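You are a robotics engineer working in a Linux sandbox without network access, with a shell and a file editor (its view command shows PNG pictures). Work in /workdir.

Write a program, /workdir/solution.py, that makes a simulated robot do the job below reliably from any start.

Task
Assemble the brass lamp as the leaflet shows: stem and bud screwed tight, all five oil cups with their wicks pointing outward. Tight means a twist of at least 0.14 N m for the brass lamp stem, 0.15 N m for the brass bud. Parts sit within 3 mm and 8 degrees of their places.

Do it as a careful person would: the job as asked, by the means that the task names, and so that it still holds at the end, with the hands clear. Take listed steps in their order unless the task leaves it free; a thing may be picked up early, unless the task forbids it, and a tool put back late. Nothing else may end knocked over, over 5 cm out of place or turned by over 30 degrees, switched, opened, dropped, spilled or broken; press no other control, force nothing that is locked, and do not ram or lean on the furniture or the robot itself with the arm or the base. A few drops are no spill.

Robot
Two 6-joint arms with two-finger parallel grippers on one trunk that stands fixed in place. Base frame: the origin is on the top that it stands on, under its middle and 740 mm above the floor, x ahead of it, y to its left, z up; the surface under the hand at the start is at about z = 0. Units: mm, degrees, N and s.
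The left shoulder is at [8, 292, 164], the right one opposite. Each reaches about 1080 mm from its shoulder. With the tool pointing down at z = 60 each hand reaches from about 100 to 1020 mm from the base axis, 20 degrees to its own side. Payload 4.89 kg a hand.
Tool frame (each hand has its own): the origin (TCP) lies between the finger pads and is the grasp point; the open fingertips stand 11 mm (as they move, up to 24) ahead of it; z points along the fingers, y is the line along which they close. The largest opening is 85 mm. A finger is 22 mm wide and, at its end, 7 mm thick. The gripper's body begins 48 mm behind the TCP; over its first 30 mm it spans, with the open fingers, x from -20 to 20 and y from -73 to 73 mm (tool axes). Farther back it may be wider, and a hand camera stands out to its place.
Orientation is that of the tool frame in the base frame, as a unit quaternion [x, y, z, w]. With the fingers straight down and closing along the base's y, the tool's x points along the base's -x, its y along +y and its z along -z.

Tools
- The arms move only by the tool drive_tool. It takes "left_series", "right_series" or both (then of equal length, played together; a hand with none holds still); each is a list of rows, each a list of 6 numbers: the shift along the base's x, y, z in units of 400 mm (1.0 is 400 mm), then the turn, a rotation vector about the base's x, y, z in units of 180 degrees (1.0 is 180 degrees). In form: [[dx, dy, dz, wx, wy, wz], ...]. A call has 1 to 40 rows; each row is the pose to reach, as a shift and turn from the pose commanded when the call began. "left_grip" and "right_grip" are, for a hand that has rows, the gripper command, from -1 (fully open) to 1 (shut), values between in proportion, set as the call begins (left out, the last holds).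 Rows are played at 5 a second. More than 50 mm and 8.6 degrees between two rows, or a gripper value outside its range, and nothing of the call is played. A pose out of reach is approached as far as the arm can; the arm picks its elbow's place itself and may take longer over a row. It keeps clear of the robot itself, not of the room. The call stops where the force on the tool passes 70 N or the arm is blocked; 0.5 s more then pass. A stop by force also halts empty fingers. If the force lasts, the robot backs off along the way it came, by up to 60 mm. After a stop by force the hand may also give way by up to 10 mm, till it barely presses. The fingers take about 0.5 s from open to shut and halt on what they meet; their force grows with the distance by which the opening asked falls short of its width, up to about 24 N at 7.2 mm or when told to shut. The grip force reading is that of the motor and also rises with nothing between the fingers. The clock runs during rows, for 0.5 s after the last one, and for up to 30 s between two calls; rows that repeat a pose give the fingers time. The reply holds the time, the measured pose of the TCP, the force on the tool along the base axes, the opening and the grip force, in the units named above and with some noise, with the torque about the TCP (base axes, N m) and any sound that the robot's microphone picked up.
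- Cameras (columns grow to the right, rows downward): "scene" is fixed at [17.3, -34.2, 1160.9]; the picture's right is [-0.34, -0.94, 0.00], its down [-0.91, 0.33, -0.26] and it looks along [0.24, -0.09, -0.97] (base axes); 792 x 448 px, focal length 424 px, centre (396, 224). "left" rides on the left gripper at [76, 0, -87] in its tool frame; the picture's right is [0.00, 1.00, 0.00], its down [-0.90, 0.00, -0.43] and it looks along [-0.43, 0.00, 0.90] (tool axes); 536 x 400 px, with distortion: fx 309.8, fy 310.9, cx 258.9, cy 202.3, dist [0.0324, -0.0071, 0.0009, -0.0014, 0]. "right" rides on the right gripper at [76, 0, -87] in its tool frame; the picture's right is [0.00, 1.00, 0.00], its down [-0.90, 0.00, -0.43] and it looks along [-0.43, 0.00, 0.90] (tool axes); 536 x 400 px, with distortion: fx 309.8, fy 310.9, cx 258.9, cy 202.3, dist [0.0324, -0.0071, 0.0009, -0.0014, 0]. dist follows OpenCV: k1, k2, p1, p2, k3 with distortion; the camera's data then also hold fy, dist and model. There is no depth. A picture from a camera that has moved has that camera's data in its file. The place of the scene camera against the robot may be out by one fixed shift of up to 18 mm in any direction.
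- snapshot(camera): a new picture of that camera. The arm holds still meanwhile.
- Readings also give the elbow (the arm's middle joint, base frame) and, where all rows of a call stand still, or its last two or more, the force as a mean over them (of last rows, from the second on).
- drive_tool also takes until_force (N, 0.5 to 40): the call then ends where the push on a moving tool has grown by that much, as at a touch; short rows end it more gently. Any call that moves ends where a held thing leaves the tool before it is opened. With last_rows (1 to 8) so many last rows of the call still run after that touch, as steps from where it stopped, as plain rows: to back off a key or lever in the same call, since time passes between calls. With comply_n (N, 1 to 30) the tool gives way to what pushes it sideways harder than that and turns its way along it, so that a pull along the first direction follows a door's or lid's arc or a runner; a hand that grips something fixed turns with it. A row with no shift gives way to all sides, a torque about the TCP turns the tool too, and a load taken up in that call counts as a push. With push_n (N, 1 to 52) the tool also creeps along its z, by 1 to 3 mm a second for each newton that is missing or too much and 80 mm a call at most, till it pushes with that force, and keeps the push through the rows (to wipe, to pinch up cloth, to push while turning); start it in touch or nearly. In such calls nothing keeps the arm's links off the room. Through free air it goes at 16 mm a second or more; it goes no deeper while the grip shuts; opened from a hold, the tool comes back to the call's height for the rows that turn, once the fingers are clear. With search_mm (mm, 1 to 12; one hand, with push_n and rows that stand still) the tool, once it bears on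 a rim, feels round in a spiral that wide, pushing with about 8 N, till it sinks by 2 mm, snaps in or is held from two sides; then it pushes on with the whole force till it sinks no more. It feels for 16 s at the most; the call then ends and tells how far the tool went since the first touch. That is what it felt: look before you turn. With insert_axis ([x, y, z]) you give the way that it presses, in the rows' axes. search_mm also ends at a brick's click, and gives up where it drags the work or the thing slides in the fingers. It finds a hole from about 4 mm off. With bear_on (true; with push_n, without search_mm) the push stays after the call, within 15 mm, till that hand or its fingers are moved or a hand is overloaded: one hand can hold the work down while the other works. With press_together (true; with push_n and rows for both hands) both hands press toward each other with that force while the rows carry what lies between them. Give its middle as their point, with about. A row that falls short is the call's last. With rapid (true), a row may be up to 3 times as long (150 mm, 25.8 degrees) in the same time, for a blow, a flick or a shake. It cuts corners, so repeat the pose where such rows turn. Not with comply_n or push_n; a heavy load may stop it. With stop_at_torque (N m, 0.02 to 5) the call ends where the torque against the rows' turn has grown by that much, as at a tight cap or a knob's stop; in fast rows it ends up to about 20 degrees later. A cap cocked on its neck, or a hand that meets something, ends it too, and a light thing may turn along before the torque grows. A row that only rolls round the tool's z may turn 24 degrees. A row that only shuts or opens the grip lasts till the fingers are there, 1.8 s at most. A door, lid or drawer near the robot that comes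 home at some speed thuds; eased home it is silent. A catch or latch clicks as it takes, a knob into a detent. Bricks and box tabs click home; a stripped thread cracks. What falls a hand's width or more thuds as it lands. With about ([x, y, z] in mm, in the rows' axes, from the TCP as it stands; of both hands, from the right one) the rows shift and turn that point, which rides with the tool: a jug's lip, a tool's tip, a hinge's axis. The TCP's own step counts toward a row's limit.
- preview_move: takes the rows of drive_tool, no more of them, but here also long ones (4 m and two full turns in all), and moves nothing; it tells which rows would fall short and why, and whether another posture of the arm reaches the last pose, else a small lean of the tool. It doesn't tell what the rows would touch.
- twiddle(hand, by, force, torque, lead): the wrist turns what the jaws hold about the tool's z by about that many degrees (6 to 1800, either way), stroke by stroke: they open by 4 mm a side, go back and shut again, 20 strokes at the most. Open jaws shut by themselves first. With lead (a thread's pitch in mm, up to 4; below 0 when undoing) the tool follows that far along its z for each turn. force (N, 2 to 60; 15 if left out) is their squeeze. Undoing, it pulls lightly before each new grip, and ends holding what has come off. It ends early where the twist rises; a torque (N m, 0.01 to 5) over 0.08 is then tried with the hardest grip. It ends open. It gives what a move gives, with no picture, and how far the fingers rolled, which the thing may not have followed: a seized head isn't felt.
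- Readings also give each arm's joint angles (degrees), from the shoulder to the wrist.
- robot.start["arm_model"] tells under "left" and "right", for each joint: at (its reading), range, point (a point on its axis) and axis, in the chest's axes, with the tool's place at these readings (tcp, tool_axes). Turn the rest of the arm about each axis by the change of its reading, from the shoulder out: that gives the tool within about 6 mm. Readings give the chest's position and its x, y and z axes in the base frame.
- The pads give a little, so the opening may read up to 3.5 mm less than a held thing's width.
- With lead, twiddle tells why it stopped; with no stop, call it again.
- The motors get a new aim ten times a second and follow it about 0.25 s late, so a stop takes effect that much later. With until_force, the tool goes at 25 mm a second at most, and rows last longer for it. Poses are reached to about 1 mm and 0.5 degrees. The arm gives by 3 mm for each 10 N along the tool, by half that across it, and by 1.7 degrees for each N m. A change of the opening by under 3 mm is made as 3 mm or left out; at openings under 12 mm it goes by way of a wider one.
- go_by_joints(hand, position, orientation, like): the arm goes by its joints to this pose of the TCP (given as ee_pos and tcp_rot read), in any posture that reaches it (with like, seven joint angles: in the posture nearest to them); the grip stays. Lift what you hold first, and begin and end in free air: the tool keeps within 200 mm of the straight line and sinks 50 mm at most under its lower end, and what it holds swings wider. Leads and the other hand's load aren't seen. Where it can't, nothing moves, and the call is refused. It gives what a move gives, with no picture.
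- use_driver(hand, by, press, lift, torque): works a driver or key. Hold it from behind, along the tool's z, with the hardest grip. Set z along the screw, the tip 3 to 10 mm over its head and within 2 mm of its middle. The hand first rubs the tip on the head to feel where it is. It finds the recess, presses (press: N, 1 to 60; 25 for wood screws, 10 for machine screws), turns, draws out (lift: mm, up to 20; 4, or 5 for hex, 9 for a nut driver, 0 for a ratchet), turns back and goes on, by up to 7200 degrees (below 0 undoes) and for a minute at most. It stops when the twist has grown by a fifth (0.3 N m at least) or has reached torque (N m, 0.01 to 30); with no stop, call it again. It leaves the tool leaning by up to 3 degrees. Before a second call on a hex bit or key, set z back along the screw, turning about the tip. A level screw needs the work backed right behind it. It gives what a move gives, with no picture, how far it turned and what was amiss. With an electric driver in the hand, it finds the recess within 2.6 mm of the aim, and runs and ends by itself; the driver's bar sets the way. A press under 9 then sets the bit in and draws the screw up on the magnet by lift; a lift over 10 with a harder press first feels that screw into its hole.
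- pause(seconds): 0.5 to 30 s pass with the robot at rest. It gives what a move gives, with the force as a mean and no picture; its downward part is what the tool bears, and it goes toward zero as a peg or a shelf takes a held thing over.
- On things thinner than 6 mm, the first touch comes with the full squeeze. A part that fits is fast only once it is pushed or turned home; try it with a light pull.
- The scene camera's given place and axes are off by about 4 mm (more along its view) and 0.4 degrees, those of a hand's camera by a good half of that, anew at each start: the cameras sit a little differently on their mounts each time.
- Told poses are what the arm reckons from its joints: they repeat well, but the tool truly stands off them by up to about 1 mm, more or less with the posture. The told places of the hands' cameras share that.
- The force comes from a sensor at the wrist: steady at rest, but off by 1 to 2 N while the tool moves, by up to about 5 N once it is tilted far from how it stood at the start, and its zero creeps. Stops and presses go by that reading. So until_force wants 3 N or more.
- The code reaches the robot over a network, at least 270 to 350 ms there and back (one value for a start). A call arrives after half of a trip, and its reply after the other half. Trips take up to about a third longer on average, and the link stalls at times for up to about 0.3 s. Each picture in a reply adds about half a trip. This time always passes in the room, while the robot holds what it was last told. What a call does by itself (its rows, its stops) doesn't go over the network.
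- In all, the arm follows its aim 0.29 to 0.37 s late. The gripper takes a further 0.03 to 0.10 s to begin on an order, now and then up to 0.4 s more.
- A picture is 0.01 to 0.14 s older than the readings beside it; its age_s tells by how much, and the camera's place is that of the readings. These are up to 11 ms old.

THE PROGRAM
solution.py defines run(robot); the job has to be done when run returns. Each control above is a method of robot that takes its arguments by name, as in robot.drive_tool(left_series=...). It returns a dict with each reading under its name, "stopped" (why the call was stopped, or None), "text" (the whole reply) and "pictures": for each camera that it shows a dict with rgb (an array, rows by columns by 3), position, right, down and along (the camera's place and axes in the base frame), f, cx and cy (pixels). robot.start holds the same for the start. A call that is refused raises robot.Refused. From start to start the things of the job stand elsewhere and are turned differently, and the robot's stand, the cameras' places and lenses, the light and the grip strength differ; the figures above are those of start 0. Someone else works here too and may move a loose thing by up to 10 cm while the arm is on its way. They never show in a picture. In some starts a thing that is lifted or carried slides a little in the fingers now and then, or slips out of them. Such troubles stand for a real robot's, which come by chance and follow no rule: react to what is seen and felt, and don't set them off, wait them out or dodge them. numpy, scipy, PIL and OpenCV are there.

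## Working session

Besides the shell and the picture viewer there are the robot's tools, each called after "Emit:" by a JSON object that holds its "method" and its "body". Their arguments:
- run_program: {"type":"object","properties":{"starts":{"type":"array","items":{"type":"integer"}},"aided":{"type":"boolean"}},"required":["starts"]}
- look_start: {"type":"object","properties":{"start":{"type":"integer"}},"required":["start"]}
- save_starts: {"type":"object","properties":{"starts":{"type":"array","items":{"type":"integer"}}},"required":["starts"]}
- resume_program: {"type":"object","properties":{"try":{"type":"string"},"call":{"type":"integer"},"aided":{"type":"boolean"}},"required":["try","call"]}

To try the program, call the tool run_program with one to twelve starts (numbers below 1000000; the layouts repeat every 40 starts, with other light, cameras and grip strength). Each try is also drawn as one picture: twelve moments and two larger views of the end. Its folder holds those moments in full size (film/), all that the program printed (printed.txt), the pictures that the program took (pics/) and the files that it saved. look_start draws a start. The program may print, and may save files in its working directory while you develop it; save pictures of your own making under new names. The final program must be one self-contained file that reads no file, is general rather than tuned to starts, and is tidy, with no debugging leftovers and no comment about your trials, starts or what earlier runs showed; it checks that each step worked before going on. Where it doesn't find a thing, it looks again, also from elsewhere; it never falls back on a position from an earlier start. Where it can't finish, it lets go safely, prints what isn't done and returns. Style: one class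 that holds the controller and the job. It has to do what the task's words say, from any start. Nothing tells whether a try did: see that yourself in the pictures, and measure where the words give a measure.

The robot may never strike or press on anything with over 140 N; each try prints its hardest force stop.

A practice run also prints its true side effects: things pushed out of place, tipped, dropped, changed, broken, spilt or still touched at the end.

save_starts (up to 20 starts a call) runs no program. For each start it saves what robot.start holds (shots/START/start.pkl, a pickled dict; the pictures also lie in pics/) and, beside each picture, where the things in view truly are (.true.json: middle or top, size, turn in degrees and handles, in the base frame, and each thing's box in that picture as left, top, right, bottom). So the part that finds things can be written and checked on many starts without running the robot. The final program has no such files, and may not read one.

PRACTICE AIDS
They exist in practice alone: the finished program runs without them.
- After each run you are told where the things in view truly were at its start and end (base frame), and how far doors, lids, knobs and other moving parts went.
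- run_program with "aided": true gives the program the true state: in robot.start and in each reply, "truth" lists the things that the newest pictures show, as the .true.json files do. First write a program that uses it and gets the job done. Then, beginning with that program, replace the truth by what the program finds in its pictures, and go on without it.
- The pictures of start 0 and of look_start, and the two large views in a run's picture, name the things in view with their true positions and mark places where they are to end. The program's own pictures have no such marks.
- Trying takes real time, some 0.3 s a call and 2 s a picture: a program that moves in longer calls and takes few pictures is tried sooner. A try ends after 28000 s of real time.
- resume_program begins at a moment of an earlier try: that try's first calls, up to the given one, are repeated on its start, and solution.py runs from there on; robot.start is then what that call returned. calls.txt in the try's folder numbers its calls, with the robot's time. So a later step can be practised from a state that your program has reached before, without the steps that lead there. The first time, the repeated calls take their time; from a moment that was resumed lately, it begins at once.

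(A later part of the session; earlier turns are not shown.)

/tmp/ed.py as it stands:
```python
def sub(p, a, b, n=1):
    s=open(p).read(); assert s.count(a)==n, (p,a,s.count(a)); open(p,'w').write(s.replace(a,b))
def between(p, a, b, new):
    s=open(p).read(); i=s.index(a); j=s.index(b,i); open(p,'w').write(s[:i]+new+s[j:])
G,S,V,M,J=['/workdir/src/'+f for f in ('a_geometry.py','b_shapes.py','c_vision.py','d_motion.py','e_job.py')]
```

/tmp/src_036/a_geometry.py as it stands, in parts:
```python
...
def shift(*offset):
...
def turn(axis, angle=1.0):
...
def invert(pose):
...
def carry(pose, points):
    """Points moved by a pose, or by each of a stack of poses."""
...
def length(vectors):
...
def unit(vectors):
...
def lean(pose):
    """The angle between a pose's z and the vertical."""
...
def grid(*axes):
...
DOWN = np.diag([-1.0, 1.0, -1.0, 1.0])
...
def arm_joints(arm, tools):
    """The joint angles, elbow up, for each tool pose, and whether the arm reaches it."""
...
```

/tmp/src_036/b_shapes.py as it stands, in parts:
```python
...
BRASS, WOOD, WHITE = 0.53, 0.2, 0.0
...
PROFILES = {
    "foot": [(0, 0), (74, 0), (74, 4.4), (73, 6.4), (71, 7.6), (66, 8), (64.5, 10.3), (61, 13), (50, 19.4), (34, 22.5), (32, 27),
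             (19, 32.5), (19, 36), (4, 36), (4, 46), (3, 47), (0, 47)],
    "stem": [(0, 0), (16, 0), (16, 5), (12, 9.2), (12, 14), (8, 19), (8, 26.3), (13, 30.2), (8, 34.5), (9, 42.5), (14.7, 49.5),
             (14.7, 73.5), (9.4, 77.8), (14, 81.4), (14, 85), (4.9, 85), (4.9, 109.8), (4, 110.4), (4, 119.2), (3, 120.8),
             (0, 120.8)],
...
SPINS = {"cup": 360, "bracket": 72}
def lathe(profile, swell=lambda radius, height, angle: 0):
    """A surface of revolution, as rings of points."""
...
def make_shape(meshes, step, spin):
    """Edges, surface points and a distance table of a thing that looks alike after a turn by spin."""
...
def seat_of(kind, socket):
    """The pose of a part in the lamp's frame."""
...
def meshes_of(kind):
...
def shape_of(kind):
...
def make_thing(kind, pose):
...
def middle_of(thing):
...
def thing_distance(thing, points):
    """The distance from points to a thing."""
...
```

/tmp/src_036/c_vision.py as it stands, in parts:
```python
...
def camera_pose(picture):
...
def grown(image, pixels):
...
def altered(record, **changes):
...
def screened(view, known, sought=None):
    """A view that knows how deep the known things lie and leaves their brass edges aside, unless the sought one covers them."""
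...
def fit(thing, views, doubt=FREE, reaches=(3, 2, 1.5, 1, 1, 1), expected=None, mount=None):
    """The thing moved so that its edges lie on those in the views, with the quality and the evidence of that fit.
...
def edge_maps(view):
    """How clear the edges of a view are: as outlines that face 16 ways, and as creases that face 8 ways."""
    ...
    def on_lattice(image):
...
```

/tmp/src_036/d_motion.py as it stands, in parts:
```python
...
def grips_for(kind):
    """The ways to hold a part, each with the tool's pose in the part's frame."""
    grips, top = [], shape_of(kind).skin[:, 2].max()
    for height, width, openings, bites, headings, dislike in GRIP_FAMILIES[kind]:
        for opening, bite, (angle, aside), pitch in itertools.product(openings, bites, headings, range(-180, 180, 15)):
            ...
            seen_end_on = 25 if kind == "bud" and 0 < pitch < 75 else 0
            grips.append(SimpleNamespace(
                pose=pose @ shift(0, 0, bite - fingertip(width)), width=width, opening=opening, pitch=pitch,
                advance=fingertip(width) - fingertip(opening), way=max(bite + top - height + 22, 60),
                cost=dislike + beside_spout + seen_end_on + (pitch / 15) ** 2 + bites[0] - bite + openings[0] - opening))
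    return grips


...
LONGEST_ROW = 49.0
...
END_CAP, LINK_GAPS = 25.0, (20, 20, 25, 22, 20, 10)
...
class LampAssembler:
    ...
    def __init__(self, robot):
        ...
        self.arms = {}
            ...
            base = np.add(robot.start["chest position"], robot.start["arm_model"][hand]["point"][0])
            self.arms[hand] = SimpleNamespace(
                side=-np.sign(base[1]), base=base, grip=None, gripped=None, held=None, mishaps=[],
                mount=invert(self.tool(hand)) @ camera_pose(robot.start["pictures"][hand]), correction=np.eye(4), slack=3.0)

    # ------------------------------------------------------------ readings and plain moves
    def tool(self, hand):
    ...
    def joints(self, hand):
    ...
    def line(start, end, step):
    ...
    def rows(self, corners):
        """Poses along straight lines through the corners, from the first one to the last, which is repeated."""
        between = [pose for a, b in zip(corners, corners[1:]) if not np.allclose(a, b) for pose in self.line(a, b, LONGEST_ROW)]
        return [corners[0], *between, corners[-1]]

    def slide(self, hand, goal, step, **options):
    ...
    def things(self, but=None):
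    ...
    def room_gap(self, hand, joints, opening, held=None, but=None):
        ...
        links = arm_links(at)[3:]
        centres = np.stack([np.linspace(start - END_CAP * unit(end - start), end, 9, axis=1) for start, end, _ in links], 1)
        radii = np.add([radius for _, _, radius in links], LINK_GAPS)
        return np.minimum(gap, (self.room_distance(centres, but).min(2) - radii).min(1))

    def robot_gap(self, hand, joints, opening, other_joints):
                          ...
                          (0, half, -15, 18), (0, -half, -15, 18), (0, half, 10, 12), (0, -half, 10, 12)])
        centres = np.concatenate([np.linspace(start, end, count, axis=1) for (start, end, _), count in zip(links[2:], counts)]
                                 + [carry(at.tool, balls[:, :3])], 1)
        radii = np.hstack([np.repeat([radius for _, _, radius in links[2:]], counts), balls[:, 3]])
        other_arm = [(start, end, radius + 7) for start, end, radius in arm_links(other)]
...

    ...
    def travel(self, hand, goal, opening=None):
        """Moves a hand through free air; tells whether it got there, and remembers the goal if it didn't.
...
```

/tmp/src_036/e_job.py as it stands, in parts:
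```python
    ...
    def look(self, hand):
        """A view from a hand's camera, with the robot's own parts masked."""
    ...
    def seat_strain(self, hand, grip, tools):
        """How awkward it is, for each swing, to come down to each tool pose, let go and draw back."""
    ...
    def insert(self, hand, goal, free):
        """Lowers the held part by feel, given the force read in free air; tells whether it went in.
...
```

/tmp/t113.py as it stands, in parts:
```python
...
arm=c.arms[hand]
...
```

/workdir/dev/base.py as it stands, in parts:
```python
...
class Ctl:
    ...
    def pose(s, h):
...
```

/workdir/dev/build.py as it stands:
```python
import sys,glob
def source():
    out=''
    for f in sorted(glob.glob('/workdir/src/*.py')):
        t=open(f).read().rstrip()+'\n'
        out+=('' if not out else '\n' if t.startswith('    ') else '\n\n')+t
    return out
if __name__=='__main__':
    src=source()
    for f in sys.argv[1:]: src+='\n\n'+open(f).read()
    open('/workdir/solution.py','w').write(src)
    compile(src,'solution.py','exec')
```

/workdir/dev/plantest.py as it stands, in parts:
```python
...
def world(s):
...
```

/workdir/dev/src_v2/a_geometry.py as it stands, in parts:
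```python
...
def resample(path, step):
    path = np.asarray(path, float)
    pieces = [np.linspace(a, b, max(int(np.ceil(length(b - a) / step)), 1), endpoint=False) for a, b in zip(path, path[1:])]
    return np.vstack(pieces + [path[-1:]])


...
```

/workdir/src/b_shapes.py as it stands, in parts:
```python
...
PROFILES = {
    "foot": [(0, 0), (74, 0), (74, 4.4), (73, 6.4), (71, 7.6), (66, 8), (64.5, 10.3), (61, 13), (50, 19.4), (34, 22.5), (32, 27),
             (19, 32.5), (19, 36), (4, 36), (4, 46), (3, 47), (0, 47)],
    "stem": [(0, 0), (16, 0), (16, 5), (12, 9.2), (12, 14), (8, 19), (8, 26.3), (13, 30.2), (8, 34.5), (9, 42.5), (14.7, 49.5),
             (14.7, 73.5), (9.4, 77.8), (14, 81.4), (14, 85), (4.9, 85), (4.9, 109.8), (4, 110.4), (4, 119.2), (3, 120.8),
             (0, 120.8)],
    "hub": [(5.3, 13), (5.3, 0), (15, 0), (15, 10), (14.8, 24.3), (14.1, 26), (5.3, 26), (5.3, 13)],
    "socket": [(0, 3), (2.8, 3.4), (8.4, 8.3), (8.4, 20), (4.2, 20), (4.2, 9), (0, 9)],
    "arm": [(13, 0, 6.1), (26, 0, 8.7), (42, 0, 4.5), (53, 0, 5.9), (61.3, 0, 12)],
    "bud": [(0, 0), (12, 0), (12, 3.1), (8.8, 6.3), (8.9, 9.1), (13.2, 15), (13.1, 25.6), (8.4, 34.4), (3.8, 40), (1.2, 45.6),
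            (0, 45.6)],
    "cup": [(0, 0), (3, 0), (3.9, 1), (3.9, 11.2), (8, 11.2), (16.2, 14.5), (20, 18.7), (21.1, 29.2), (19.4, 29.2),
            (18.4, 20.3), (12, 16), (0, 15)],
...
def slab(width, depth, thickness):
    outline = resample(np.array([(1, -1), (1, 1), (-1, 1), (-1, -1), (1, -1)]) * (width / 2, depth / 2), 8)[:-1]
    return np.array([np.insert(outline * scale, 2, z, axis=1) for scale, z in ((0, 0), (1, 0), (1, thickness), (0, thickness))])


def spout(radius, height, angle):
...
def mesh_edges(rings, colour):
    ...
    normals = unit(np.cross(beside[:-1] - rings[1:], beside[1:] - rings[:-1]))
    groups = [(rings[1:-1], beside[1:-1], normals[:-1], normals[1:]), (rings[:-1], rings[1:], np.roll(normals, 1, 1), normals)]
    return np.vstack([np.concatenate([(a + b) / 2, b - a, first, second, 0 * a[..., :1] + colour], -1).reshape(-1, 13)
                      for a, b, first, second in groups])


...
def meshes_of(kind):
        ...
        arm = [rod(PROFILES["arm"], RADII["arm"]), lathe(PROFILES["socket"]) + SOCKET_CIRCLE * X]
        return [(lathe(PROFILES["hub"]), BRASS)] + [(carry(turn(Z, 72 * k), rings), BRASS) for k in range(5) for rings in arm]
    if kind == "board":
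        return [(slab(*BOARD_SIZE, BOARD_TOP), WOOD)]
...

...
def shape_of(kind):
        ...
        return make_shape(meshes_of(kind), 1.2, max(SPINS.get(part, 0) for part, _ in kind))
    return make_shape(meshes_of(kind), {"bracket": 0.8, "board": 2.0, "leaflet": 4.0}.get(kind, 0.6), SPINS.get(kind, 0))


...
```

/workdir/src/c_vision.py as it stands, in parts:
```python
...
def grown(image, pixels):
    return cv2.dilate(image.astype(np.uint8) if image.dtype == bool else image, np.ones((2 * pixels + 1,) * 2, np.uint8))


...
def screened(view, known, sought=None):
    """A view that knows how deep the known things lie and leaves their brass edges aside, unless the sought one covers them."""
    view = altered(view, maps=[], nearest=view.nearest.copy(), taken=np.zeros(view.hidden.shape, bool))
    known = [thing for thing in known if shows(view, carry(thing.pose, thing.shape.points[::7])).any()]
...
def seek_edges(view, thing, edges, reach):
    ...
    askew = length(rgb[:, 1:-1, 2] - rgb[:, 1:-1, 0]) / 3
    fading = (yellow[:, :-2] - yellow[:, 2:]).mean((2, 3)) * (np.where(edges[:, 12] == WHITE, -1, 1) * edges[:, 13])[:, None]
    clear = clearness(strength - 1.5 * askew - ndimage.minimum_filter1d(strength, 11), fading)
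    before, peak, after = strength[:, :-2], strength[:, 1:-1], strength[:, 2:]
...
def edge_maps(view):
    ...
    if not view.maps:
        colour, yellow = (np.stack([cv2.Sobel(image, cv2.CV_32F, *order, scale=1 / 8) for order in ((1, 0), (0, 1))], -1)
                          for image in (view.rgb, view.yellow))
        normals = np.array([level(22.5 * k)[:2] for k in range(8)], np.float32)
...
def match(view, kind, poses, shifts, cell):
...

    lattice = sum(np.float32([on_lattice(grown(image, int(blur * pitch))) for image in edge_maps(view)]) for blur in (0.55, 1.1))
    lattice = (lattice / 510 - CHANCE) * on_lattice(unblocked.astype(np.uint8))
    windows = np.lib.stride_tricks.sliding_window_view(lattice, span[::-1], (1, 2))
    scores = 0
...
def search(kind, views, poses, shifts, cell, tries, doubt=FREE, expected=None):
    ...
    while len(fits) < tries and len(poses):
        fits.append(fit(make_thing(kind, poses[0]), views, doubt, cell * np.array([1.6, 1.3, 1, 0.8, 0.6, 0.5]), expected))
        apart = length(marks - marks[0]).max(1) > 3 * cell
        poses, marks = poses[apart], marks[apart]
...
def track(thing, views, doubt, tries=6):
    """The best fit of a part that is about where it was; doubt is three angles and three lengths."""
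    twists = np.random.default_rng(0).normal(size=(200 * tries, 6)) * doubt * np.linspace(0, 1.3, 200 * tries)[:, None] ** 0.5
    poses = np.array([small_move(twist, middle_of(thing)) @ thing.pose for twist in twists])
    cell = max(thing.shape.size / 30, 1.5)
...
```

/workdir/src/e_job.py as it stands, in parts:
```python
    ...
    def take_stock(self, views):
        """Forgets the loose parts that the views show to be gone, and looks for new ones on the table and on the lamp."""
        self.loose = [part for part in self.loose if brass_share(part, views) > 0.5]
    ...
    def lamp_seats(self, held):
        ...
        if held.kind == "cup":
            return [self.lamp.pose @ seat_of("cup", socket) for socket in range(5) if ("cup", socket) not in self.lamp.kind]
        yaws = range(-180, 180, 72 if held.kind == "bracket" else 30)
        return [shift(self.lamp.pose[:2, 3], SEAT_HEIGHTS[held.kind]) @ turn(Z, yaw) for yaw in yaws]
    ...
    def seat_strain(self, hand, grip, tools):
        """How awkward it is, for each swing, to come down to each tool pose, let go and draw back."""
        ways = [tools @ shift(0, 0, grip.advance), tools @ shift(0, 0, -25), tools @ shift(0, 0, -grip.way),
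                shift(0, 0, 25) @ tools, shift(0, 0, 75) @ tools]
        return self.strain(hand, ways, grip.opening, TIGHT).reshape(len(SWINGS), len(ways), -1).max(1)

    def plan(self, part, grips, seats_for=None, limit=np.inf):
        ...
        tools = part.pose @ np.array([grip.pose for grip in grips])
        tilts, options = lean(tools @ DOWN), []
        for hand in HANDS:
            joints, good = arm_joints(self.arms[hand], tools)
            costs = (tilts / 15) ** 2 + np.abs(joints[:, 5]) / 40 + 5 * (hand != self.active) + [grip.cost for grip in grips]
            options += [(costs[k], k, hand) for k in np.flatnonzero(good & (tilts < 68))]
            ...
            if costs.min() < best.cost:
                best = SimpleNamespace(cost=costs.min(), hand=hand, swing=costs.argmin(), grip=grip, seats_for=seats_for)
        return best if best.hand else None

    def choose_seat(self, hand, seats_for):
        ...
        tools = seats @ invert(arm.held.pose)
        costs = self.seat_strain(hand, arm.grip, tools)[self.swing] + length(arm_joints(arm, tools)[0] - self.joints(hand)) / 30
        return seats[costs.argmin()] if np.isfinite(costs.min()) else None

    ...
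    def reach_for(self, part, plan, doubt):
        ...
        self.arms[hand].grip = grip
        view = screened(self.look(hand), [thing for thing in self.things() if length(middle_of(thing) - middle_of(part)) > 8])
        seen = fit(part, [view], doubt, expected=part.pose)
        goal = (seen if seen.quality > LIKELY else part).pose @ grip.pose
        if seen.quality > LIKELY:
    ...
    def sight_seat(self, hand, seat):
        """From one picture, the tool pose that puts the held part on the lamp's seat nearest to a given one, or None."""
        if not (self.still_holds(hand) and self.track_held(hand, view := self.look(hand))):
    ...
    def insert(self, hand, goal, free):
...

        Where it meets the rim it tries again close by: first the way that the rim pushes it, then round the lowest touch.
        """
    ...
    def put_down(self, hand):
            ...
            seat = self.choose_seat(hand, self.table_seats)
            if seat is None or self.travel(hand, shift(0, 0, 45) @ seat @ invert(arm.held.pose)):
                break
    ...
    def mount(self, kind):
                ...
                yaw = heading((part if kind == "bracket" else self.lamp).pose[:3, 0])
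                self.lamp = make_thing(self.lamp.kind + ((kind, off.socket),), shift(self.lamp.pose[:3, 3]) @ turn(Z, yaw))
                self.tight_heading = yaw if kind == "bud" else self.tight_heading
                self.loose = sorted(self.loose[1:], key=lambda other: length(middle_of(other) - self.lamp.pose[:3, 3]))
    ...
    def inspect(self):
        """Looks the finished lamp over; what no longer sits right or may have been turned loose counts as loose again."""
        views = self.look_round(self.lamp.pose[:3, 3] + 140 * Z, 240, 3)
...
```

```bash
cd /workdir && cat > /tmp/tidy.py <<'EOF'
exec(open('/tmp/ed.py').read())
sub(G,'''    pieces = [np.linspace(a, b, max(int(np.ceil(length(b - a) / step)), 1), endpoint=False) for a, b in zip(path, path[1:])]
''','''    pieces = [np.linspace(a, b, max(int(np.ceil(length(b - a) / step)), 1), endpoint=False)
              for a, b in zip(path, path[1:])]
''')
between(S,'    "foot": [(0, 0), (74, 0)','    "hub"','''    "foot": [(0, 0), (74, 0), (74, 4.4), (73, 6.4), (71, 7.6), (66, 8), (64.5, 10.3), (61, 13), (50, 19.4), (34, 22.5),
             (32, 27), (19, 32.5), (19, 36), (4, 36), (4, 46), (3, 47), (0, 47)],
    "stem": [(0, 0), (16, 0), (16, 5), (12, 9.2), (12, 14), (8, 19), (8, 26.3), (13, 30.2), (8, 34.5), (9, 42.5),
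             (14.7, 49.5), (14.7, 73.5), (9.4, 77.8), (14, 81.4), (14, 85), (4.9, 85), (4.9, 109.8), (4, 110.4),
             (4, 119.2), (3, 120.8), (0, 120.8)],
''')
between(S,'    "bud": [(0, 0), (12, 0)','    "cup": [(0, 0), (3, 0)','''    "bud": [(0, 0), (12, 0), (12, 3.1), (8.8, 6.3), (8.9, 9.1), (13.2, 15), (13.1, 25.6), (8.4, 34.4), (3.8, 40),
            (1.2, 45.6), (0, 45.6)],
''')
sub(S,'''    return np.array([np.insert(outline * scale, 2, z, axis=1) for scale, z in ((0, 0), (1, 0), (1, thickness), (0, thickness))])
''','''    return np.array([np.insert(outline * scale, 2, z, axis=1)
                     for scale, z in ((0, 0), (1, 0), (1, thickness), (0, thickness))])
''')
sub(S,'''    groups = [(rings[1:-1], beside[1:-1], normals[:-1], normals[1:]), (rings[:-1], rings[1:], np.roll(normals, 1, 1), normals)]
''','''    groups = [(rings[1:-1], beside[1:-1], normals[:-1], normals[1:]),
              (rings[:-1], rings[1:], np.roll(normals, 1, 1), normals)]
''')
sub(S,'''        return [(lathe(PROFILES["hub"]), BRASS)] + [(carry(turn(Z, 72 * k), rings), BRASS) for k in range(5) for rings in arm]
''','''        arms = [carry(turn(Z, 72 * k), rings) for k in range(5) for rings in arm]
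        return [(rings, BRASS) for rings in (lathe(PROFILES["hub"]), *arms)]
''')
sub(S,'''    return make_shape(meshes_of(kind), {"bracket": 0.8, "board": 2.0, "leaflet": 4.0}.get(kind, 0.6), SPINS.get(kind, 0))
''','''    step = {"bracket": 0.8, "board": 2.0, "leaflet": 4.0}.get(kind, 0.6)
    return make_shape(meshes_of(kind), step, SPINS.get(kind, 0))
''')
sub(V,'''    return cv2.dilate(image.astype(np.uint8) if image.dtype == bool else image, np.ones((2 * pixels + 1,) * 2, np.uint8))
''','''    square = np.ones((2 * pixels + 1,) * 2, np.uint8)
    return cv2.dilate(image.astype(np.uint8) if image.dtype == bool else image, square)
''')
sub(V,'''    """A view that knows how deep the known things lie and leaves their brass edges aside, unless the sought one covers them."""
''','''    """A view that knows how deep the known things lie and masks their brass edges, unless the sought covers them."""
''')
sub(V,'''    fading = (yellow[:, :-2] - yellow[:, 2:]).mean((2, 3)) * (np.where(edges[:, 12] == WHITE, -1, 1) * edges[:, 13])[:, None]
''','''    sense = np.where(edges[:, 12] == WHITE, -1, 1) * edges[:, 13]
    fading = (yellow[:, :-2] - yellow[:, 2:]).mean((2, 3)) * sense[:, None]
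''')
sub(V,'''        colour, yellow = (np.stack([cv2.Sobel(image, cv2.CV_32F, *order, scale=1 / 8) for order in ((1, 0), (0, 1))], -1)
''','''        colour, yellow = (np.stack([cv2.Sobel(image, cv2.CV_32F, dx, 1 - dx, scale=1 / 8) for dx in (1, 0)], -1)
''')
sub(V,'''    lattice = sum(np.float32([on_lattice(grown(image, int(blur * pitch))) for image in edge_maps(view)]) for blur in (0.55, 1.1))
''','''    lattice = sum(np.float32([on_lattice(grown(image, int(blur * pitch))) for image in edge_maps(view)])
                  for blur in (0.55, 1.1))
''')
sub(V,'''        fits.append(fit(make_thing(kind, poses[0]), views, doubt, cell * np.array([1.6, 1.3, 1, 0.8, 0.6, 0.5]), expected))
''','''        reaches = cell * np.array([1.6, 1.3, 1, 0.8, 0.6, 0.5])
        fits.append(fit(make_thing(kind, poses[0]), views, doubt, reaches, expected))
''')
sub(V,'''    twists = np.random.default_rng(0).normal(size=(200 * tries, 6)) * doubt * np.linspace(0, 1.3, 200 * tries)[:, None] ** 0.5
''','''    count = 200 * tries
    twists = np.random.default_rng(0).normal(size=(count, 6)) * doubt * np.linspace(0, 1.3, count)[:, None] ** 0.5
''')
sub(M,'''            grips.append(SimpleNamespace(
''','''            skimped = bites[0] - bite + openings[0] - opening
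            grips.append(SimpleNamespace(
''')
sub(M,'''(pitch / 15) ** 2 + bites[0] - bite + openings[0] - opening))''','''(pitch / 15) ** 2 + skimped))''')
sub(M,'''            self.arms[hand] = SimpleNamespace(
                side=-np.sign(base[1]), base=base, grip=None, gripped=None, held=None, mishaps=[],
                mount=invert(self.tool(hand)) @ camera_pose(robot.start["pictures"][hand]), correction=np.eye(4), slack=3.0)
''','''            mount = invert(self.tool(hand)) @ camera_pose(robot.start["pictures"][hand])
            self.arms[hand] = SimpleNamespace(side=-np.sign(base[1]), base=base, mount=mount, correction=np.eye(4),
                                              slack=3.0, grip=None, gripped=None, held=None, mishaps=[])
''')
sub(M,'''        between = [pose for a, b in zip(corners, corners[1:]) if not np.allclose(a, b) for pose in self.line(a, b, LONGEST_ROW)]
        return [corners[0], *between, corners[-1]]
''','''        legs = [self.line(a, b, LONGEST_ROW) for a, b in zip(corners, corners[1:]) if not np.allclose(a, b)]
        return [corners[0], *itertools.chain(*legs), corners[-1]]
''')
sub(M,'''        centres = np.stack([np.linspace(start - END_CAP * unit(end - start), end, 9, axis=1) for start, end, _ in links], 1)
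''','''        centres = np.stack([np.linspace(start - END_CAP * unit(end - start), end, 9, axis=1)
                            for start, end, _ in links], 1)
''')
sub(M,'''        centres = np.concatenate([np.linspace(start, end, count, axis=1) for (start, end, _), count in zip(links[2:], counts)]
                                 + [carry(at.tool, balls[:, :3])], 1)
''','''        chains = [np.linspace(start, end, count, axis=1) for (start, end, _), count in zip(links[2:], counts)]
        centres = np.concatenate(chains + [carry(at.tool, balls[:, :3])], 1)
''')
sub(J,'''"""Forgets the loose parts that the views show to be gone, and looks for new ones on the table and on the lamp."""''',
'''"""Forgets the loose parts that the views show to be gone, and looks for new ones on the table and the lamp."""''')
sub(J,'''            return [self.lamp.pose @ seat_of("cup", socket) for socket in range(5) if ("cup", socket) not in self.lamp.kind]
''','''            return [self.lamp.pose @ seat_of("cup", k) for k in range(5) if ("cup", k) not in self.lamp.kind]
''')
sub(J,'''        tilts, options = lean(tools @ DOWN), []
''','''        tilts, dislikes, options = lean(tools @ DOWN), [grip.cost for grip in grips], []
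''')
sub(J,'''5 * (hand != self.active) + [grip.cost for grip in grips]''','''5 * (hand != self.active) + dislikes''')
sub(J,'''                best = SimpleNamespace(cost=costs.min(), hand=hand, swing=costs.argmin(), grip=grip, seats_for=seats_for)
''','''                best = altered(best, cost=costs.min(), hand=hand, swing=costs.argmin(), grip=grip, seats_for=seats_for)
''')
sub(J,'''        costs = self.seat_strain(hand, arm.grip, tools)[self.swing] + length(arm_joints(arm, tools)[0] - self.joints(hand)) / 30
''','''        joint_moves = length(arm_joints(arm, tools)[0] - self.joints(hand))
        costs = self.seat_strain(hand, arm.grip, tools)[self.swing] + joint_moves / 30
''')
sub(J,'''        view = screened(self.look(hand), [thing for thing in self.things() if length(middle_of(thing) - middle_of(part)) > 8])
        seen = fit(part, [view], doubt, expected=part.pose)
''','''        others = [thing for thing in self.things() if length(middle_of(thing) - middle_of(part)) > 8]
        seen = fit(part, [screened(self.look(hand), others)], doubt, expected=part.pose)
''')
sub(J,'''"""From one picture, the tool pose that puts the held part on the lamp's seat nearest to a given one, or None."""''',
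'''"""From one picture, the tool pose that puts the held part on the seat nearest to a given one, or None."""''')
sub(J,'''Where it meets the rim it tries again close by: first the way that the rim pushes it, then round the lowest touch.''',
'''Where it meets the rim it tries again close by: first the way the rim pushes it, then round the lowest touch.''')
sub(J,'''                self.lamp = make_thing(self.lamp.kind + ((kind, off.socket),), shift(self.lamp.pose[:3, 3]) @ turn(Z, yaw))
''','''                places = self.lamp.kind + ((kind, off.socket),)
                self.lamp = make_thing(places, shift(self.lamp.pose[:3, 3]) @ turn(Z, yaw))
''')
sub(J,'''"""Looks the finished lamp over; what no longer sits right or may have been turned loose counts as loose again."""''',
'''"""Looks the finished lamp over; what no longer sits right or may have been turned back is loose again."""''')
# the heights that are checked above a seat
sub(J,'''        ways = [tools @ shift(0, 0, grip.advance), tools @ shift(0, 0, -25), tools @ shift(0, 0, -grip.way),
                shift(0, 0, 25) @ tools, shift(0, 0, 75) @ tools]
''','''        ways = ([tools @ shift(0, 0, z) for z in (grip.advance, -25, -grip.way)]
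                + [shift(0, 0, z) @ tools for z in (25, 50, 75)])
''')
sub(J,'''self.travel(hand, shift(0, 0, 45) @ seat @ invert(arm.held.pose))''','''self.travel(hand, shift(0, 0, 50) @ seat @ invert(arm.held.pose))''')
EOF
python3 /tmp/tidy.py && awk 'length>120 {print FILENAME": "FNR": "length": "$0}' src/*.py; python3 /tmp/t113.py | tail -12; python3 -m pyflakes --version 2>/dev/null; cat dev/plantest.py | head -40
```

```text
[('board', array([ 330.8 , -315.96,   -0.27])), ('board', array([312.61, 239.07,  -0.34])), ('leaflet', array([517.48, -23.49,   0.01])), ('cup', array([ 485.94, -296.39,   -0.15])), ('lamp', array([325.44, -19.36,  -0.17]))]
[('brass lamp foot', [324.0, -19.0, 24.0]), ('five-armed brass bracket', [323.0, -13.0, 134.0]), ('brass oil cup', [152.0, 53.0, 58.0]), ('brass oil cup', [293.0, -83.0, 145.0]), ('brass oil cup', [493.0, -291.0, 14.0]), ('brass oil cup', [375.0, -70.0, 145.0]), ('brass lamp stem', [324.0, -19.0, 96.0]), ('brass bud', [324.0, -19.0, 169.0]), ('stem board', [311.0, 241.0, 16.0]), ('oil cup board', [330.0, -315.0, 10.0])]
exec(open('/workdir/dev/lib.py').read())
import resource
LAY=pickle.load(open('/workdir/dev/layouts.pkl','rb'))
rng=np.random.default_rng(int(sys.argv[2]) if len(sys.argv)>2 else 0)
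def world(s):
    st=pickle.load(open(f'/workdir/shots/{s}/start.pkl','rb'))
    c=LampAssembler(SimpleNamespace(start=st))
    T=[(t,from_truth(t)) for t in LAY[s]]
    c.scenery=[u for t,u in T if u.kind in('board','leaflet')]
    c.lamp=[u for t,u in T if isinstance(u.kind,tuple)][0]
    for t,u in T:
        if u.kind=='cup' and t['tilt']>5:
            for _ in range(200):
                P=turn(Z,rng.uniform(0,360))@turn(Y,47)@turn(Z,rng.uniform(0,360))@shift(0,0,-14.6)
                P[2,3]-=carry(P,u.shape.points)[:,2].min(); u.pose=shift(t['centre'][:2],0)@P
                if min(thing_distance(b,carry(u.pose,u.shape.points)).min() for b in c.scenery)>0: break
    c.loose=[u for t,u in T if u.kind in PARTS]
    return c
if __name__=='__main__':
  W={s:world(s) for s in eval(sys.argv[1])}; out={s:[] for s in W}
  for step,kind in enumerate(PARTS):
    for s,c in W.items():
        parts=sorted([p for p in c.loose if p.kind==kind],key=lambda p:length(middle_of(p)-c.lamp.pose[:3,3]))
        if not parts: continue
        p=parts[0]; t0=time.time(); G=grips_for(kind); pl=c.plan(p,G,c.lamp_seats,120); note=''
        if not pl or pl.cost>70:
            note=' DIRECT %s'%(pl and round(pl.cost)); pl=c.plan(p,G,c.table_seats,pl.cost-30 if pl else np.inf) or pl
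        dt=time.time()-t0
        if not pl: print(s,kind,np.round(middle_of(p)),'lean %.0f'%lean(p.pose),'NO PLAN',note,'%.1fs'%dt,flush=True)
        elif pl.cost>60 or note: print(s,kind,np.round(middle_of(p)),'lean %.0f'%lean(p.pose),pl.hand,'sw',pl.swing,'cost %.0f pitch %d tilt %.0f w %d op %d'%(pl.cost,pl.grip.pitch,lean(p.pose@pl.grip.pose@DOWN),pl.grip.width,pl.grip.opening),pl.seats_for.__name__,note,'%.1fs'%dt,flush=True)
        c.loose=[q for q in c.loose if q is not p]
        c.lamp=make_thing(c.lamp.kind+((kind,max(step-3,0)),),shift(c.lamp.pose[:3,3])@turn(Z,180))
        if pl: c.active=pl.hand
  print(resource.getrusage(0).ru_maxrss/1e3,'MB')Traceback (most recent call last):
  File "/tmp/t113.py", line 11, in <module>
    goal=shift(0,0,45)@seat@invert(arm.held.pose)
         ~~~~~~~~~~~~~^~~~~
ValueError: matmul: Input operand 1 does not have enough dimensions (has 0, gufunc core with signature (n?,k),(k,m?)->(n?,m?) requires 1)
```

```bash
cd /workdir && cat > /tmp/e2.py <<'EOF'
exec(open('/tmp/ed.py').read())
between(J,'    def table_seats(self, held):','    def seat_strain','''    def free_spots(self, room):
        """Some places on the table, apart from each other, that have as much of the wanted room as can be had."""
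        spots, chosen = grid(range(170, 440, 30), range(-330, 331, 30), [0]), []
        free = np.min([thing_distance(thing, spots + z * Z) for thing in self.things() for z in (15, 140)], 0)
        costs = length(spots - (300, 0, 0)) / 20 - np.minimum(free, room)
        for k in np.argsort(costs):
            if costs[k] < costs.min() + 25 and all(length(spots[k] - spot) > 50 for spot in chosen):
                chosen.append(spots[k])
        return chosen[:5]

    def table_seats(self, held):
        """Poses on free parts of the table, as near to upright as the grip on a held part allows."""
        grip = invert(held.pose)
        pitch = lean(grip @ DOWN)
        attitude = turn(unit(np.cross(Z, grip[:3, 2])), max(pitch - np.clip(pitch / 2, 50, 62), 0))
        attitude[2, 3] = -carry(attitude, held.shape.points)[:, 2].min()
        return [shift(spot) @ turn(Z, yaw) @ attitude
                for spot in self.free_spots(held.shape.size + 45) for yaw in range(0, 360, 45)]

''')
EOF
python3 /tmp/e2.py && python3 /tmp/t113.py | tail -12
cat > /tmp/spots.py <<'EOF'
import sys
sys.argv=['x']
src=open('/workdir/dev/plantest.py').read().split("if __name__")[0]
exec(src)
full=(("foot",0),("stem",0),("bracket",0),("bud",0),("cup",0),("cup",1),("cup",2),("cup",3))
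for s in range(0,40,3):
    c=world(s); out=[]
    for kind,lamp in (('bracket',full[:2]),('cup',full)):
        c.lamp=make_thing(lamp,c.lamp.pose)
        sp=c.free_spots(shape_of(kind).size+45)
        out.append(' '.join('(%d,%d:%d)'%(p[0],p[1],min(thing_distance(t,p+15*Z) for t in c.things())) for p in sp))
    print(s,c.lamp.pose[:2,3].round(),' | '.join(out))
EOF
python3 /tmp/spots.py
```

```text
[('board', array([ 330.8 , -315.96,   -0.27])), ('board', array([312.61, 239.07,  -0.34])), ('leaflet', array([517.48, -23.49,   0.01])), ('cup', array([ 485.94, -296.39,   -0.15])), ('lamp', array([325.44, -19.36,  -0.17]))]
[('brass lamp foot', [324.0, -19.0, 24.0]), ('five-armed brass bracket', [323.0, -13.0, 134.0]), ('brass oil cup', [152.0, 53.0, 58.0]), ('brass oil cup', [293.0, -83.0, 145.0]), ('brass oil cup', [493.0, -291.0, 14.0]), ('brass oil cup', [375.0, -70.0, 145.0]), ('brass lamp stem', [324.0, -19.0, 96.0]), ('brass bud', [324.0, -19.0, 169.0]), ('stem board', [311.0, 241.0, 16.0]), ('oil cup board', [330.0, -315.0, 10.0])]
[[  0.     1.    -0.   170.  ]
 [  0.71  -0.    -0.71 -81.44]
 [ -0.71   0.    -0.71  79.56]
 [  0.     0.     0.     1.  ]]
[  0.2  -5.2  52.4  47.3  90.2 100.1]
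0 [[ 48.96  18.33 145.71 201.06  62.34 -31.62]] [ True] [5.32] [50.15] flange [[170.    89.68 250.68]] wrist [[117.58 149.89 190.46]] cam [169.    32.12  87.62]
25 [[ 48.96  12.71 145.12 194.85  62.34 -31.62]] [ True] [0.] [52.53] flange [[170.    89.68 275.68]] wrist [[117.58 149.89 215.46]] cam [169.    32.12 112.62]
50 [[ 48.96   7.45 144.16 188.64  62.34 -31.62]] [ True] [12.69] [60.77] flange [[170.    89.68 300.68]] wrist [[117.58 149.89 240.46]] cam [169.    32.12 137.62]
75 [[ 48.96   2.61 142.88 182.51  62.34 -31.62]] [ True] [20.78] [73.68] flange [[170.    89.68 325.68]] wrist [[117.58 149.89 265.46]] cam [169.    32.12 162.62]
100 [[ 48.96  -1.74 141.28 176.56  62.34 -31.62]] [ True] [39.2] [89.95] flange [[170.    89.68 350.68]] wrist [[117.58 149.89 290.46]] cam [169.    32.12 187.62]
0 [279.  54.] (410,150:83) (170,150:70) (410,0:65) (200,-60:62) (410,90:61) | (410,150:87) (410,0:65) (170,-60:63) (290,-90:54) (230,-90:54)
3 [283. -47.] (170,60:66) (410,0:60) (170,-120:59) (410,-60:53) (170,0:47) | (170,60:66) (410,30:58) (230,60:46) (170,-150:49) (350,-150:44)
6 [291.   5.] (170,-120:77) (410,90:64) (230,-120:62) (170,-60:61) (170,60:57) | (170,-120:77) (410,90:64) (230,-120:62) (410,-60:56) (320,-150:56)
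9 [293. -15.] (170,30:55) (170,-30:49) (350,-120:46) (200,-90:45) (410,-30:44) | (170,0:48) (170,-60:46) (350,-120:45) (200,-120:43) (380,60:40)
12 [335.   1.] (170,-90:107) (170,-30:92) (170,30:92) (170,-150:89) | (170,0:87) (170,-60:94) (170,60:82) (170,-120:99) (230,-120:69)
15 [288. -30.] (410,90:85) (170,90:83) (230,120:79) (350,120:72) (410,-120:73) | (410,90:90) (230,120:78) (170,120:82) (410,-120:73) (350,120:72)
18 [327. -18.] (170,90:96) (170,30:85) (410,120:80) (230,90:70) | (170,60:93) (410,150:77) (170,120:72) (290,120:64) (410,-120:58)
21 [313.   5.] (170,90:81) (260,-150:65) (380,120:57) (170,30:57) | (170,90:81) (260,-150:65) (170,30:57) (170,-150:58) (410,120:56)
24 [311. -67.] (170,-150:84) (170,0:78) (170,-90:68) (410,30:65) (230,-180:63) | (170,-180:72) (410,30:65) (170,0:76) (170,-60:64) (170,-120:71)
27 [288. -32.] (410,60:75) (170,90:75) (170,-120:69) (350,90:60) (230,90:59) | (410,60:79) (170,90:75) (230,90:62)
30 [307.  76.] (170,150:77) (410,210:74) (350,210:65) (170,90:62) (230,-30:55) | (170,180:75) (410,210:74) (170,90:60) (290,210:58) (230,-30:55)
33 [324. -19.] (170,30:84) | (170,60:81) (170,0:74)
36 [278. -95.] (170,0:68) (410,-60:62) (260,-240:66) (350,-210:51) (350,0:41) | (410,-30:60) (260,-240:66) (170,0:68) (350,-210:51) (350,0:41)
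39 [308. -70.] (170,-30:68) (170,-120:70) (200,-180:62) (380,-180:57) (410,0:51) | (170,-90:62) (170,-30:65) (200,-180:62) (380,-180:56) (410,0:50)
```

```bash
cd /workdir && time python3 dev/plantest.py "range(40)" 2>&1 | tail -20 && python3 dev/build.py && wc -l solution.py && grep -n -i -E "debug|trial|truth|sabot|TODO|print\(" solution.py
```

```text
24 cup [ 365. -223.   14.] lean 47 NO PLAN  DIRECT None 3.4s
7 cup [ 331. -172.   13.] lean 47 NO PLAN  DIRECT None 1.1s
25 cup [ 166. -256.   14.] lean 47 left sw 1 cost 78 pitch 30 tilt 20 w 42 op 58 lamp_seats  DIRECT 78 0.4s
37 cup [ 86. -25.  17.] lean 0 left sw 0 cost 73 pitch -30 tilt 30 w 42 op 58 lamp_seats  DIRECT 73 13.8s
8 cup [ 163. -331.   14.] lean 47 NO PLAN  DIRECT None 0.7s
24 cup [ 170. -351.   17.] lean 0 right sw 0 cost 86 pitch 45 tilt 45 w 51 op 66 lamp_seats  DIRECT 86 5.9s
36 cup [ 376. -288.   14.] lean 47 NO PLAN  DIRECT None 2.6s
18 cup [ 493. -292.   13.] lean 47 right sw 0 cost 37 pitch -45 tilt 15 w 42 op 58 table_seats  DIRECT None 1.9s
22 cup [ 180. -473.   13.] lean 47 NO PLAN  DIRECT None 1.1s
23 cup [ 457. -307.   14.] lean 47 NO PLAN  DIRECT None 2.3s
28 cup [ 160. -517.   14.] lean 47 right sw 1 cost 101 pitch 90 tilt 44 w 42 op 51 lamp_seats  DIRECT 101 1.3s
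38 cup [ 161. -288.   14.] lean 47 left sw 1 cost 89 pitch 30 tilt 22 w 51 op 60 lamp_seats  DIRECT 89 0.6s
39 cup [ 491. -365.   14.] lean 47 NO PLAN  DIRECT None 2.5s
2 cup [ 296. -454.   13.] lean 47 NO PLAN  DIRECT None 0.5s
17 cup [ 161. -355.   14.] lean 47 right sw 0 cost 83 pitch 0 tilt 47 w 42 op 58 lamp_seats  DIRECT 83 1.4s
20 cup [ 175. -363.   13.] lean 47 NO PLAN  DIRECT None 0.7s
28 cup [ 305. -560.   13.] lean 47 right sw 0 cost 32 pitch 45 tilt 17 w 42 op 58 table_seats  DIRECT None 0.6s
33 cup [ 494. -292.   13.] lean 47 right sw 0 cost 62 pitch -15 tilt 32 w 51 op 66 lamp_seats  0.5s
35 cup [ 495. -386.   13.] lean 47 NO PLAN  DIRECT None 1.0s
462.12 MB
1676 solution.py
1661:            print("Not done; still to go on the lamp:", ", ".join(self.unmounted()))
1663:            print("The lamp is assembled.")
1674:        print("The robot refused a move:", refusal)
real	1m53.281s
user	1m52.539s
sys	0m0.432s
```

Emit:
{"method": "run_program", "body": {"starts": [200,201,202,203,204,205,206]}}

```text
start 200: the program ran to its end; ended at 1250 s after 355 calls; force stops 0; side effects: none; picture: runs/037_start200/film.png
truly, at the start (base frame, mm): brass lamp foot middle [279.0, 54.0, 24.0], turned -79.0 degrees; five-armed brass bracket middle [335.0, 307.0, 33.0], turned -91.0 degrees; brass oil cup middle [531.0, -295.0, 15.0], turned 151.0 degrees; brass oil cup middle [326.0, -245.0, 24.0], turned -90.0 degrees; brass oil cup middle [374.0, -83.0, 15.0], turned 168.0 degrees; brass oil cup middle [44.0, -282.0, 15.0], turned 40.0 degrees; brass lamp stem middle [210.0, 239.0, 80.0], turned -91.0 degrees; brass bud middle [212.0, 349.0, 42.0], turned -91.0 degrees; brass lamp leaflet middle [595.0, 1.0, 133.0], turned -93.0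 degrees; oil cup board middle [330.0, -265.0, 10.0], turned -90.0 degrees
truly, at the end (base frame, mm): brass lamp foot middle [278.0, 55.0, 24.0], turned -90.0 degrees; five-armed brass bracket middle [272.0, 55.0, 134.0], turned -92.0 degrees; brass oil cup middle [334.0, 10.0, 145.0], turned 52.0 degrees; brass oil cup middle [338.0, 95.0, 145.0], turned 125.0 degrees; brass oil cup middle [253.0, -14.0, 145.0], turned -20.0 degrees; brass oil cup middle [258.0, 124.0, 145.0], turned -165.0 degrees; brass oil cup middle [205.0, 58.0, 145.0], turned -93.0 degrees; brass lamp stem middle [278.0, 55.0, 96.0], turned -137.0 degrees; brass bud middle [278.0, 55.0, 169.0], turned -177.0 degrees
The lamp is assembled.

start 201: the program ran to its end; ended at 1511 s after 433 calls; force stops 0; side effects: none; picture: runs/037_start201/film.png
truly, at the start (base frame, mm): brass lamp foot middle [291.0, 109.0, 24.0], turned -103.0 degrees; five-armed brass bracket middle [348.0, 385.0, 33.0], turned -99.0 degrees; brass oil cup middle [445.0, 32.0, 15.0], turned -126.0 degrees; brass oil cup middle [326.0, -195.0, 24.0], turned -90.0 degrees; brass oil cup middle [552.0, -211.0, 15.0], turned 169.0 degrees; brass oil cup middle [168.0, -206.0, 15.0], turned -11.0 degrees; brass lamp stem middle [214.0, 335.0, 80.0], turned -99.0 degrees; brass bud middle [231.0, 444.0, 42.0], turned -99.0 degrees; brass lamp leaflet middle [603.0, 84.0, 133.0], turned -93.0 degrees; oil cup board middle [330.0, -215.0, 10.0], turned -90.0 degrees; stem board middle [309.0, 391.0, 16.0], turned -99.0 degrees
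truly, at the end (base frame, mm): brass lamp foot middle [289.0, 110.0, 24.0], turned -117.0 degrees; five-armed brass bracket middle [288.0, 116.0, 134.0], turned -165.0 degrees; brass oil cup middle [346.0, 65.0, 145.0], turned 51.0 degrees; brass oil cup middle [217.0, 114.0, 145.0], turned -93.0 degrees; brass oil cup middle [263.0, 43.0, 145.0], turned -21.0 degrees; brass oil cup middle [349.0, 150.0, 145.0], turned 123.0 degrees; brass oil cup middle [270.0, 180.0, 145.0], turned -165.0 degrees; brass lamp stem middle [289.0, 110.0, 96.0], turned -171.0 degrees; brass bud middle [289.0, 110.0, 169.0], turned 143.0 degrees
truly, parts that move: brown carton left wall turns from 90 (shut) to 0 (open) degrees: 2 at the start, 2 to 2 on the way, 2 at the end; brown carton left top flap turns from 90 (shut) to 0 (open) degrees: 0 at the start, 0 to 0 on the way, 0 at the end
The lamp is assembled.

start 202: the program ran to its end; ended at 1190 s after 336 calls; force stops 0; side effects: none; picture: runs/037_start202/film.png
truly, at the start (base frame, mm): brass lamp foot middle [249.0, -18.0, 24.0], turned -66.0 degrees; brass oil cup middle [2.0, -164.0, 15.0], turned 30.0 degrees; brass oil cup middle [297.0, -453.0, 9.0], turned -39.0 degrees; brass oil cup middle [276.0, -295.0, 24.0], turned -90.0 degrees; brass oil cup middle [394.0, -125.0, 15.0], turned -158.0 degrees; brass oil cup middle [248.0, -177.0, 15.0], turned 36.0 degrees; brass lamp stem middle [179.0, 211.0, 80.0], turned -98.0 degrees; brass bud middle [194.0, 320.0, 42.0], turned -98.0 degrees; brass lamp leaflet middle [554.0, -41.0, 133.0], turned -92.0 degrees; stem board middle [273.0, 269.0, 16.0], turned -98.0 degrees; oil cup board middle [280.0, -315.0, 10.0], turned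 -90.0 degrees
truly, at the end (base frame, mm): brass lamp foot middle [248.0, -17.0, 24.0], turned -73.0 degrees; five-armed brass bracket middle [246.0, -11.0, 134.0], turned -164.0 degrees; brass oil cup middle [175.0, -14.0, 145.0], turned -92.0 degrees; brass oil cup middle [228.0, 53.0, 145.0], turned -163.0 degrees; brass oil cup middle [224.0, -86.0, 145.0], turned -19.0 degrees; brass oil cup middle [307.0, 25.0, 145.0], turned 125.0 degrees; brass oil cup middle [306.0, -61.0, 145.0], turned 52.0 degrees; brass lamp stem middle [248.0, -17.0, 96.0], turned -134.0 degrees; brass bud middle [248.0, -17.0, 169.0], turned -118.0 degrees
The lamp is assembled.

start 203: the program ran to its end; ended at 2525 s after 848 calls; force stops 0; side effects: none; picture: runs/037_start203/film.png
truly, at the start (base frame, mm): brass lamp foot middle [283.0, -47.0, 24.0], turned -82.0 degrees; five-armed brass bracket middle [351.0, 222.0, 33.0], turned -99.0 degrees; brass oil cup middle [96.0, -185.0, 15.0], turned 38.0 degrees; brass oil cup middle [168.0, -257.0, 15.0], turned -179.0 degrees; brass oil cup middle [326.0, -295.0, 24.0], turned -90.0 degrees; brass oil cup middle [601.0, -343.0, 15.0], turned 135.0 degrees; brass oil cup middle [421.0, -149.0, 15.0], turned -58.0 degrees; brass lamp stem middle [218.0, 172.0, 80.0], turned -99.0 degrees; brass bud middle [235.0, 281.0, 42.0], turned -99.0 degrees; brass lamp leaflet middle [587.0, -39.0, 133.0], turned -90.0 degrees; oil cup board middle [330.0, -315.0, 10.0], turned -90.0 degrees; stem board middle [313.0, 228.0, 16.0], turned -99.0 degrees
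truly, at the end (base frame, mm): brass lamp foot middle [281.0, -46.0, 24.0], turned -98.0 degrees; five-armed brass bracket middle [279.0, -41.0, 134.0], turned -160.0 degrees; brass oil cup middle [260.0, -116.0, 145.0], turned -16.0 degrees; brass oil cup middle [257.0, 22.0, 145.0], turned -162.0 degrees; brass oil cup middle [338.0, -2.0, 145.0], turned 128.0 degrees; brass oil cup middle [208.0, -48.0, 145.0], turned -90.0 degrees; brass oil cup middle [340.0, -87.0, 145.0], turned 54.0 degrees; brass lamp stem middle [281.0, -46.0, 96.0], turned -139.0 degrees; brass bud middle [281.0, -46.0, 169.0], turned 117.0 degrees
The lamp is assembled.

start 204: the program ran to its end; ended at 1147 s after 321 calls; force stops 0; side effects: none; picture: runs/037_start204/film.png
truly, at the start (base frame, mm): brass lamp foot middle [276.0, 71.0, 24.0], turned -86.0 degrees; five-armed brass bracket middle [340.0, 318.0, 33.0], turned -89.0 degrees; brass oil cup middle [124.0, 26.0, 15.0], turned -121.0 degrees; brass oil cup middle [326.0, -195.0, 24.0], turned -90.0 degrees; brass oil cup middle [273.0, -63.0, 15.0], turned -153.0 degrees; brass oil cup middle [354.0, -351.0, 9.0], turned 49.0 degrees; brass lamp stem middle [217.0, 247.0, 80.0], turned -89.0 degrees; brass bud middle [216.0, 357.0, 42.0], turned -89.0 degrees; brass lamp leaflet middle [598.0, 43.0, 133.0], turned -91.0 degrees
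truly, at the end (base frame, mm): brass lamp foot middle [275.0, 72.0, 24.0], turned -98.0 degrees; five-armed brass bracket middle [273.0, 77.0, 134.0], turned -165.0 degrees; brass oil cup middle [335.0, 111.0, 145.0], turned 121.0 degrees; brass oil cup middle [202.0, 75.0, 145.0], turned -92.0 degrees; brass oil cup middle [331.0, 26.0, 145.0], turned 51.0 degrees; brass oil cup middle [249.0, 4.0, 145.0], turned -21.0 degrees; brass oil cup middle [255.0, 142.0, 145.0], turned -165.0 degrees; brass lamp stem middle [275.0, 72.0, 96.0], turned -135.0 degrees; brass bud middle [275.0, 72.0, 169.0], turned -116.0 degrees
The lamp is assembled.

start 205: the program ran to its end; ended at 1173 s after 323 calls; force stops 0; side effects: none; picture: runs/037_start205/film.png
truly, at the start (base frame, mm): brass lamp foot middle [339.0, 54.0, 24.0], turned -80.0 degrees; five-armed brass bracket middle [334.0, 359.0, 33.0], turned -94.0 degrees; brass oil cup middle [241.0, -145.0, 24.0], turned -90.0 degrees; brass oil cup middle [121.0, -289.0, 15.0], turned -34.0 degrees; brass oil cup middle [326.0, -195.0, 24.0], turned -90.0 degrees; brass oil cup middle [486.0, -288.0, 9.0], turned 127.0 degrees; brass lamp stem middle [205.0, 297.0, 80.0], turned -94.0 degrees; brass bud middle [213.0, 407.0, 42.0], turned -94.0 degrees; brass lamp leaflet middle [599.0, 43.0, 133.0], turned -89.0 degrees; oil cup board middle [330.0, -215.0, 10.0], turned -90.0 degrees; stem board middle [295.0, 361.0, 16.0], turned -94.0 degrees
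truly, at the end (base frame, mm): brass lamp foot middle [337.0, 56.0, 24.0], turned -91.0 degrees; five-armed brass bracket middle [335.0, 62.0, 134.0], turned -162.0 degrees; brass oil cup middle [264.0, 55.0, 145.0], turned -90.0 degrees; brass oil cup middle [396.0, 15.0, 145.0], turned 54.0 degrees; brass oil cup middle [315.0, -13.0, 145.0], turned -18.0 degrees; brass oil cup middle [313.0, 125.0, 145.0], turned -162.0 degrees; brass oil cup middle [395.0, 100.0, 145.0], turned 126.0 degrees; brass lamp stem middle [337.0, 56.0, 96.0], turned -136.0 degrees; brass bud middle [337.0, 56.0, 169.0], turned -175.0 degrees
The lamp is assembled.

start 206: the program ran to its end; ended at 1154 s after 326 calls; force stops 0; side effects: none; picture: runs/037_start206/film.png
truly, at the start (base frame, mm): brass lamp foot middle [291.0, 5.0, 24.0], turned -82.0 degrees; five-armed brass bracket middle [344.0, 270.0, 33.0], turned -84.0 degrees; brass oil cup middle [577.0, -364.0, 15.0], turned 80.0 degrees; brass oil cup middle [401.0, -141.0, 15.0], turned 14.0 degrees; brass oil cup middle [306.0, -307.0, 24.0], turned -94.0 degrees; brass oil cup middle [159.0, -231.0, 15.0], turned 106.0 degrees; brass oil cup middle [466.0, -320.0, 10.0], turned -164.0 degrees; brass lamp stem middle [229.0, 187.0, 80.0], turned -84.0 degrees; brass bud middle [217.0, 296.0, 42.0], turned -84.0 degrees; brass lamp leaflet middle [596.0, -45.0, 133.0], turned -89.0 degrees; oil cup board middle [310.0, -327.0, 10.0], turned -94.0 degrees; stem board middle [306.0, 266.0, 16.0], turned -84.0 degrees
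truly, at the end (base frame, mm): brass lamp foot middle [290.0, 6.0, 24.0], turned -96.0 degrees; five-armed brass bracket middle [284.0, 6.0, 134.0], turned -93.0 degrees; brass oil cup middle [351.0, 44.0, 145.0], turned 124.0 degrees; brass oil cup middle [263.0, -62.0, 145.0], turned -23.0 degrees; brass oil cup middle [217.0, 9.0, 145.0], turned -93.0 degrees; brass oil cup middle [346.0, -41.0, 145.0], turned 51.0 degrees; brass oil cup middle [271.0, 76.0, 145.0], turned -164.0 degrees; brass lamp stem middle [290.0, 6.0, 96.0], turned -130.0 degrees; brass bud middle [290.0, 6.0, 169.0], turned -145.0 degrees
The lamp is assembled.
```

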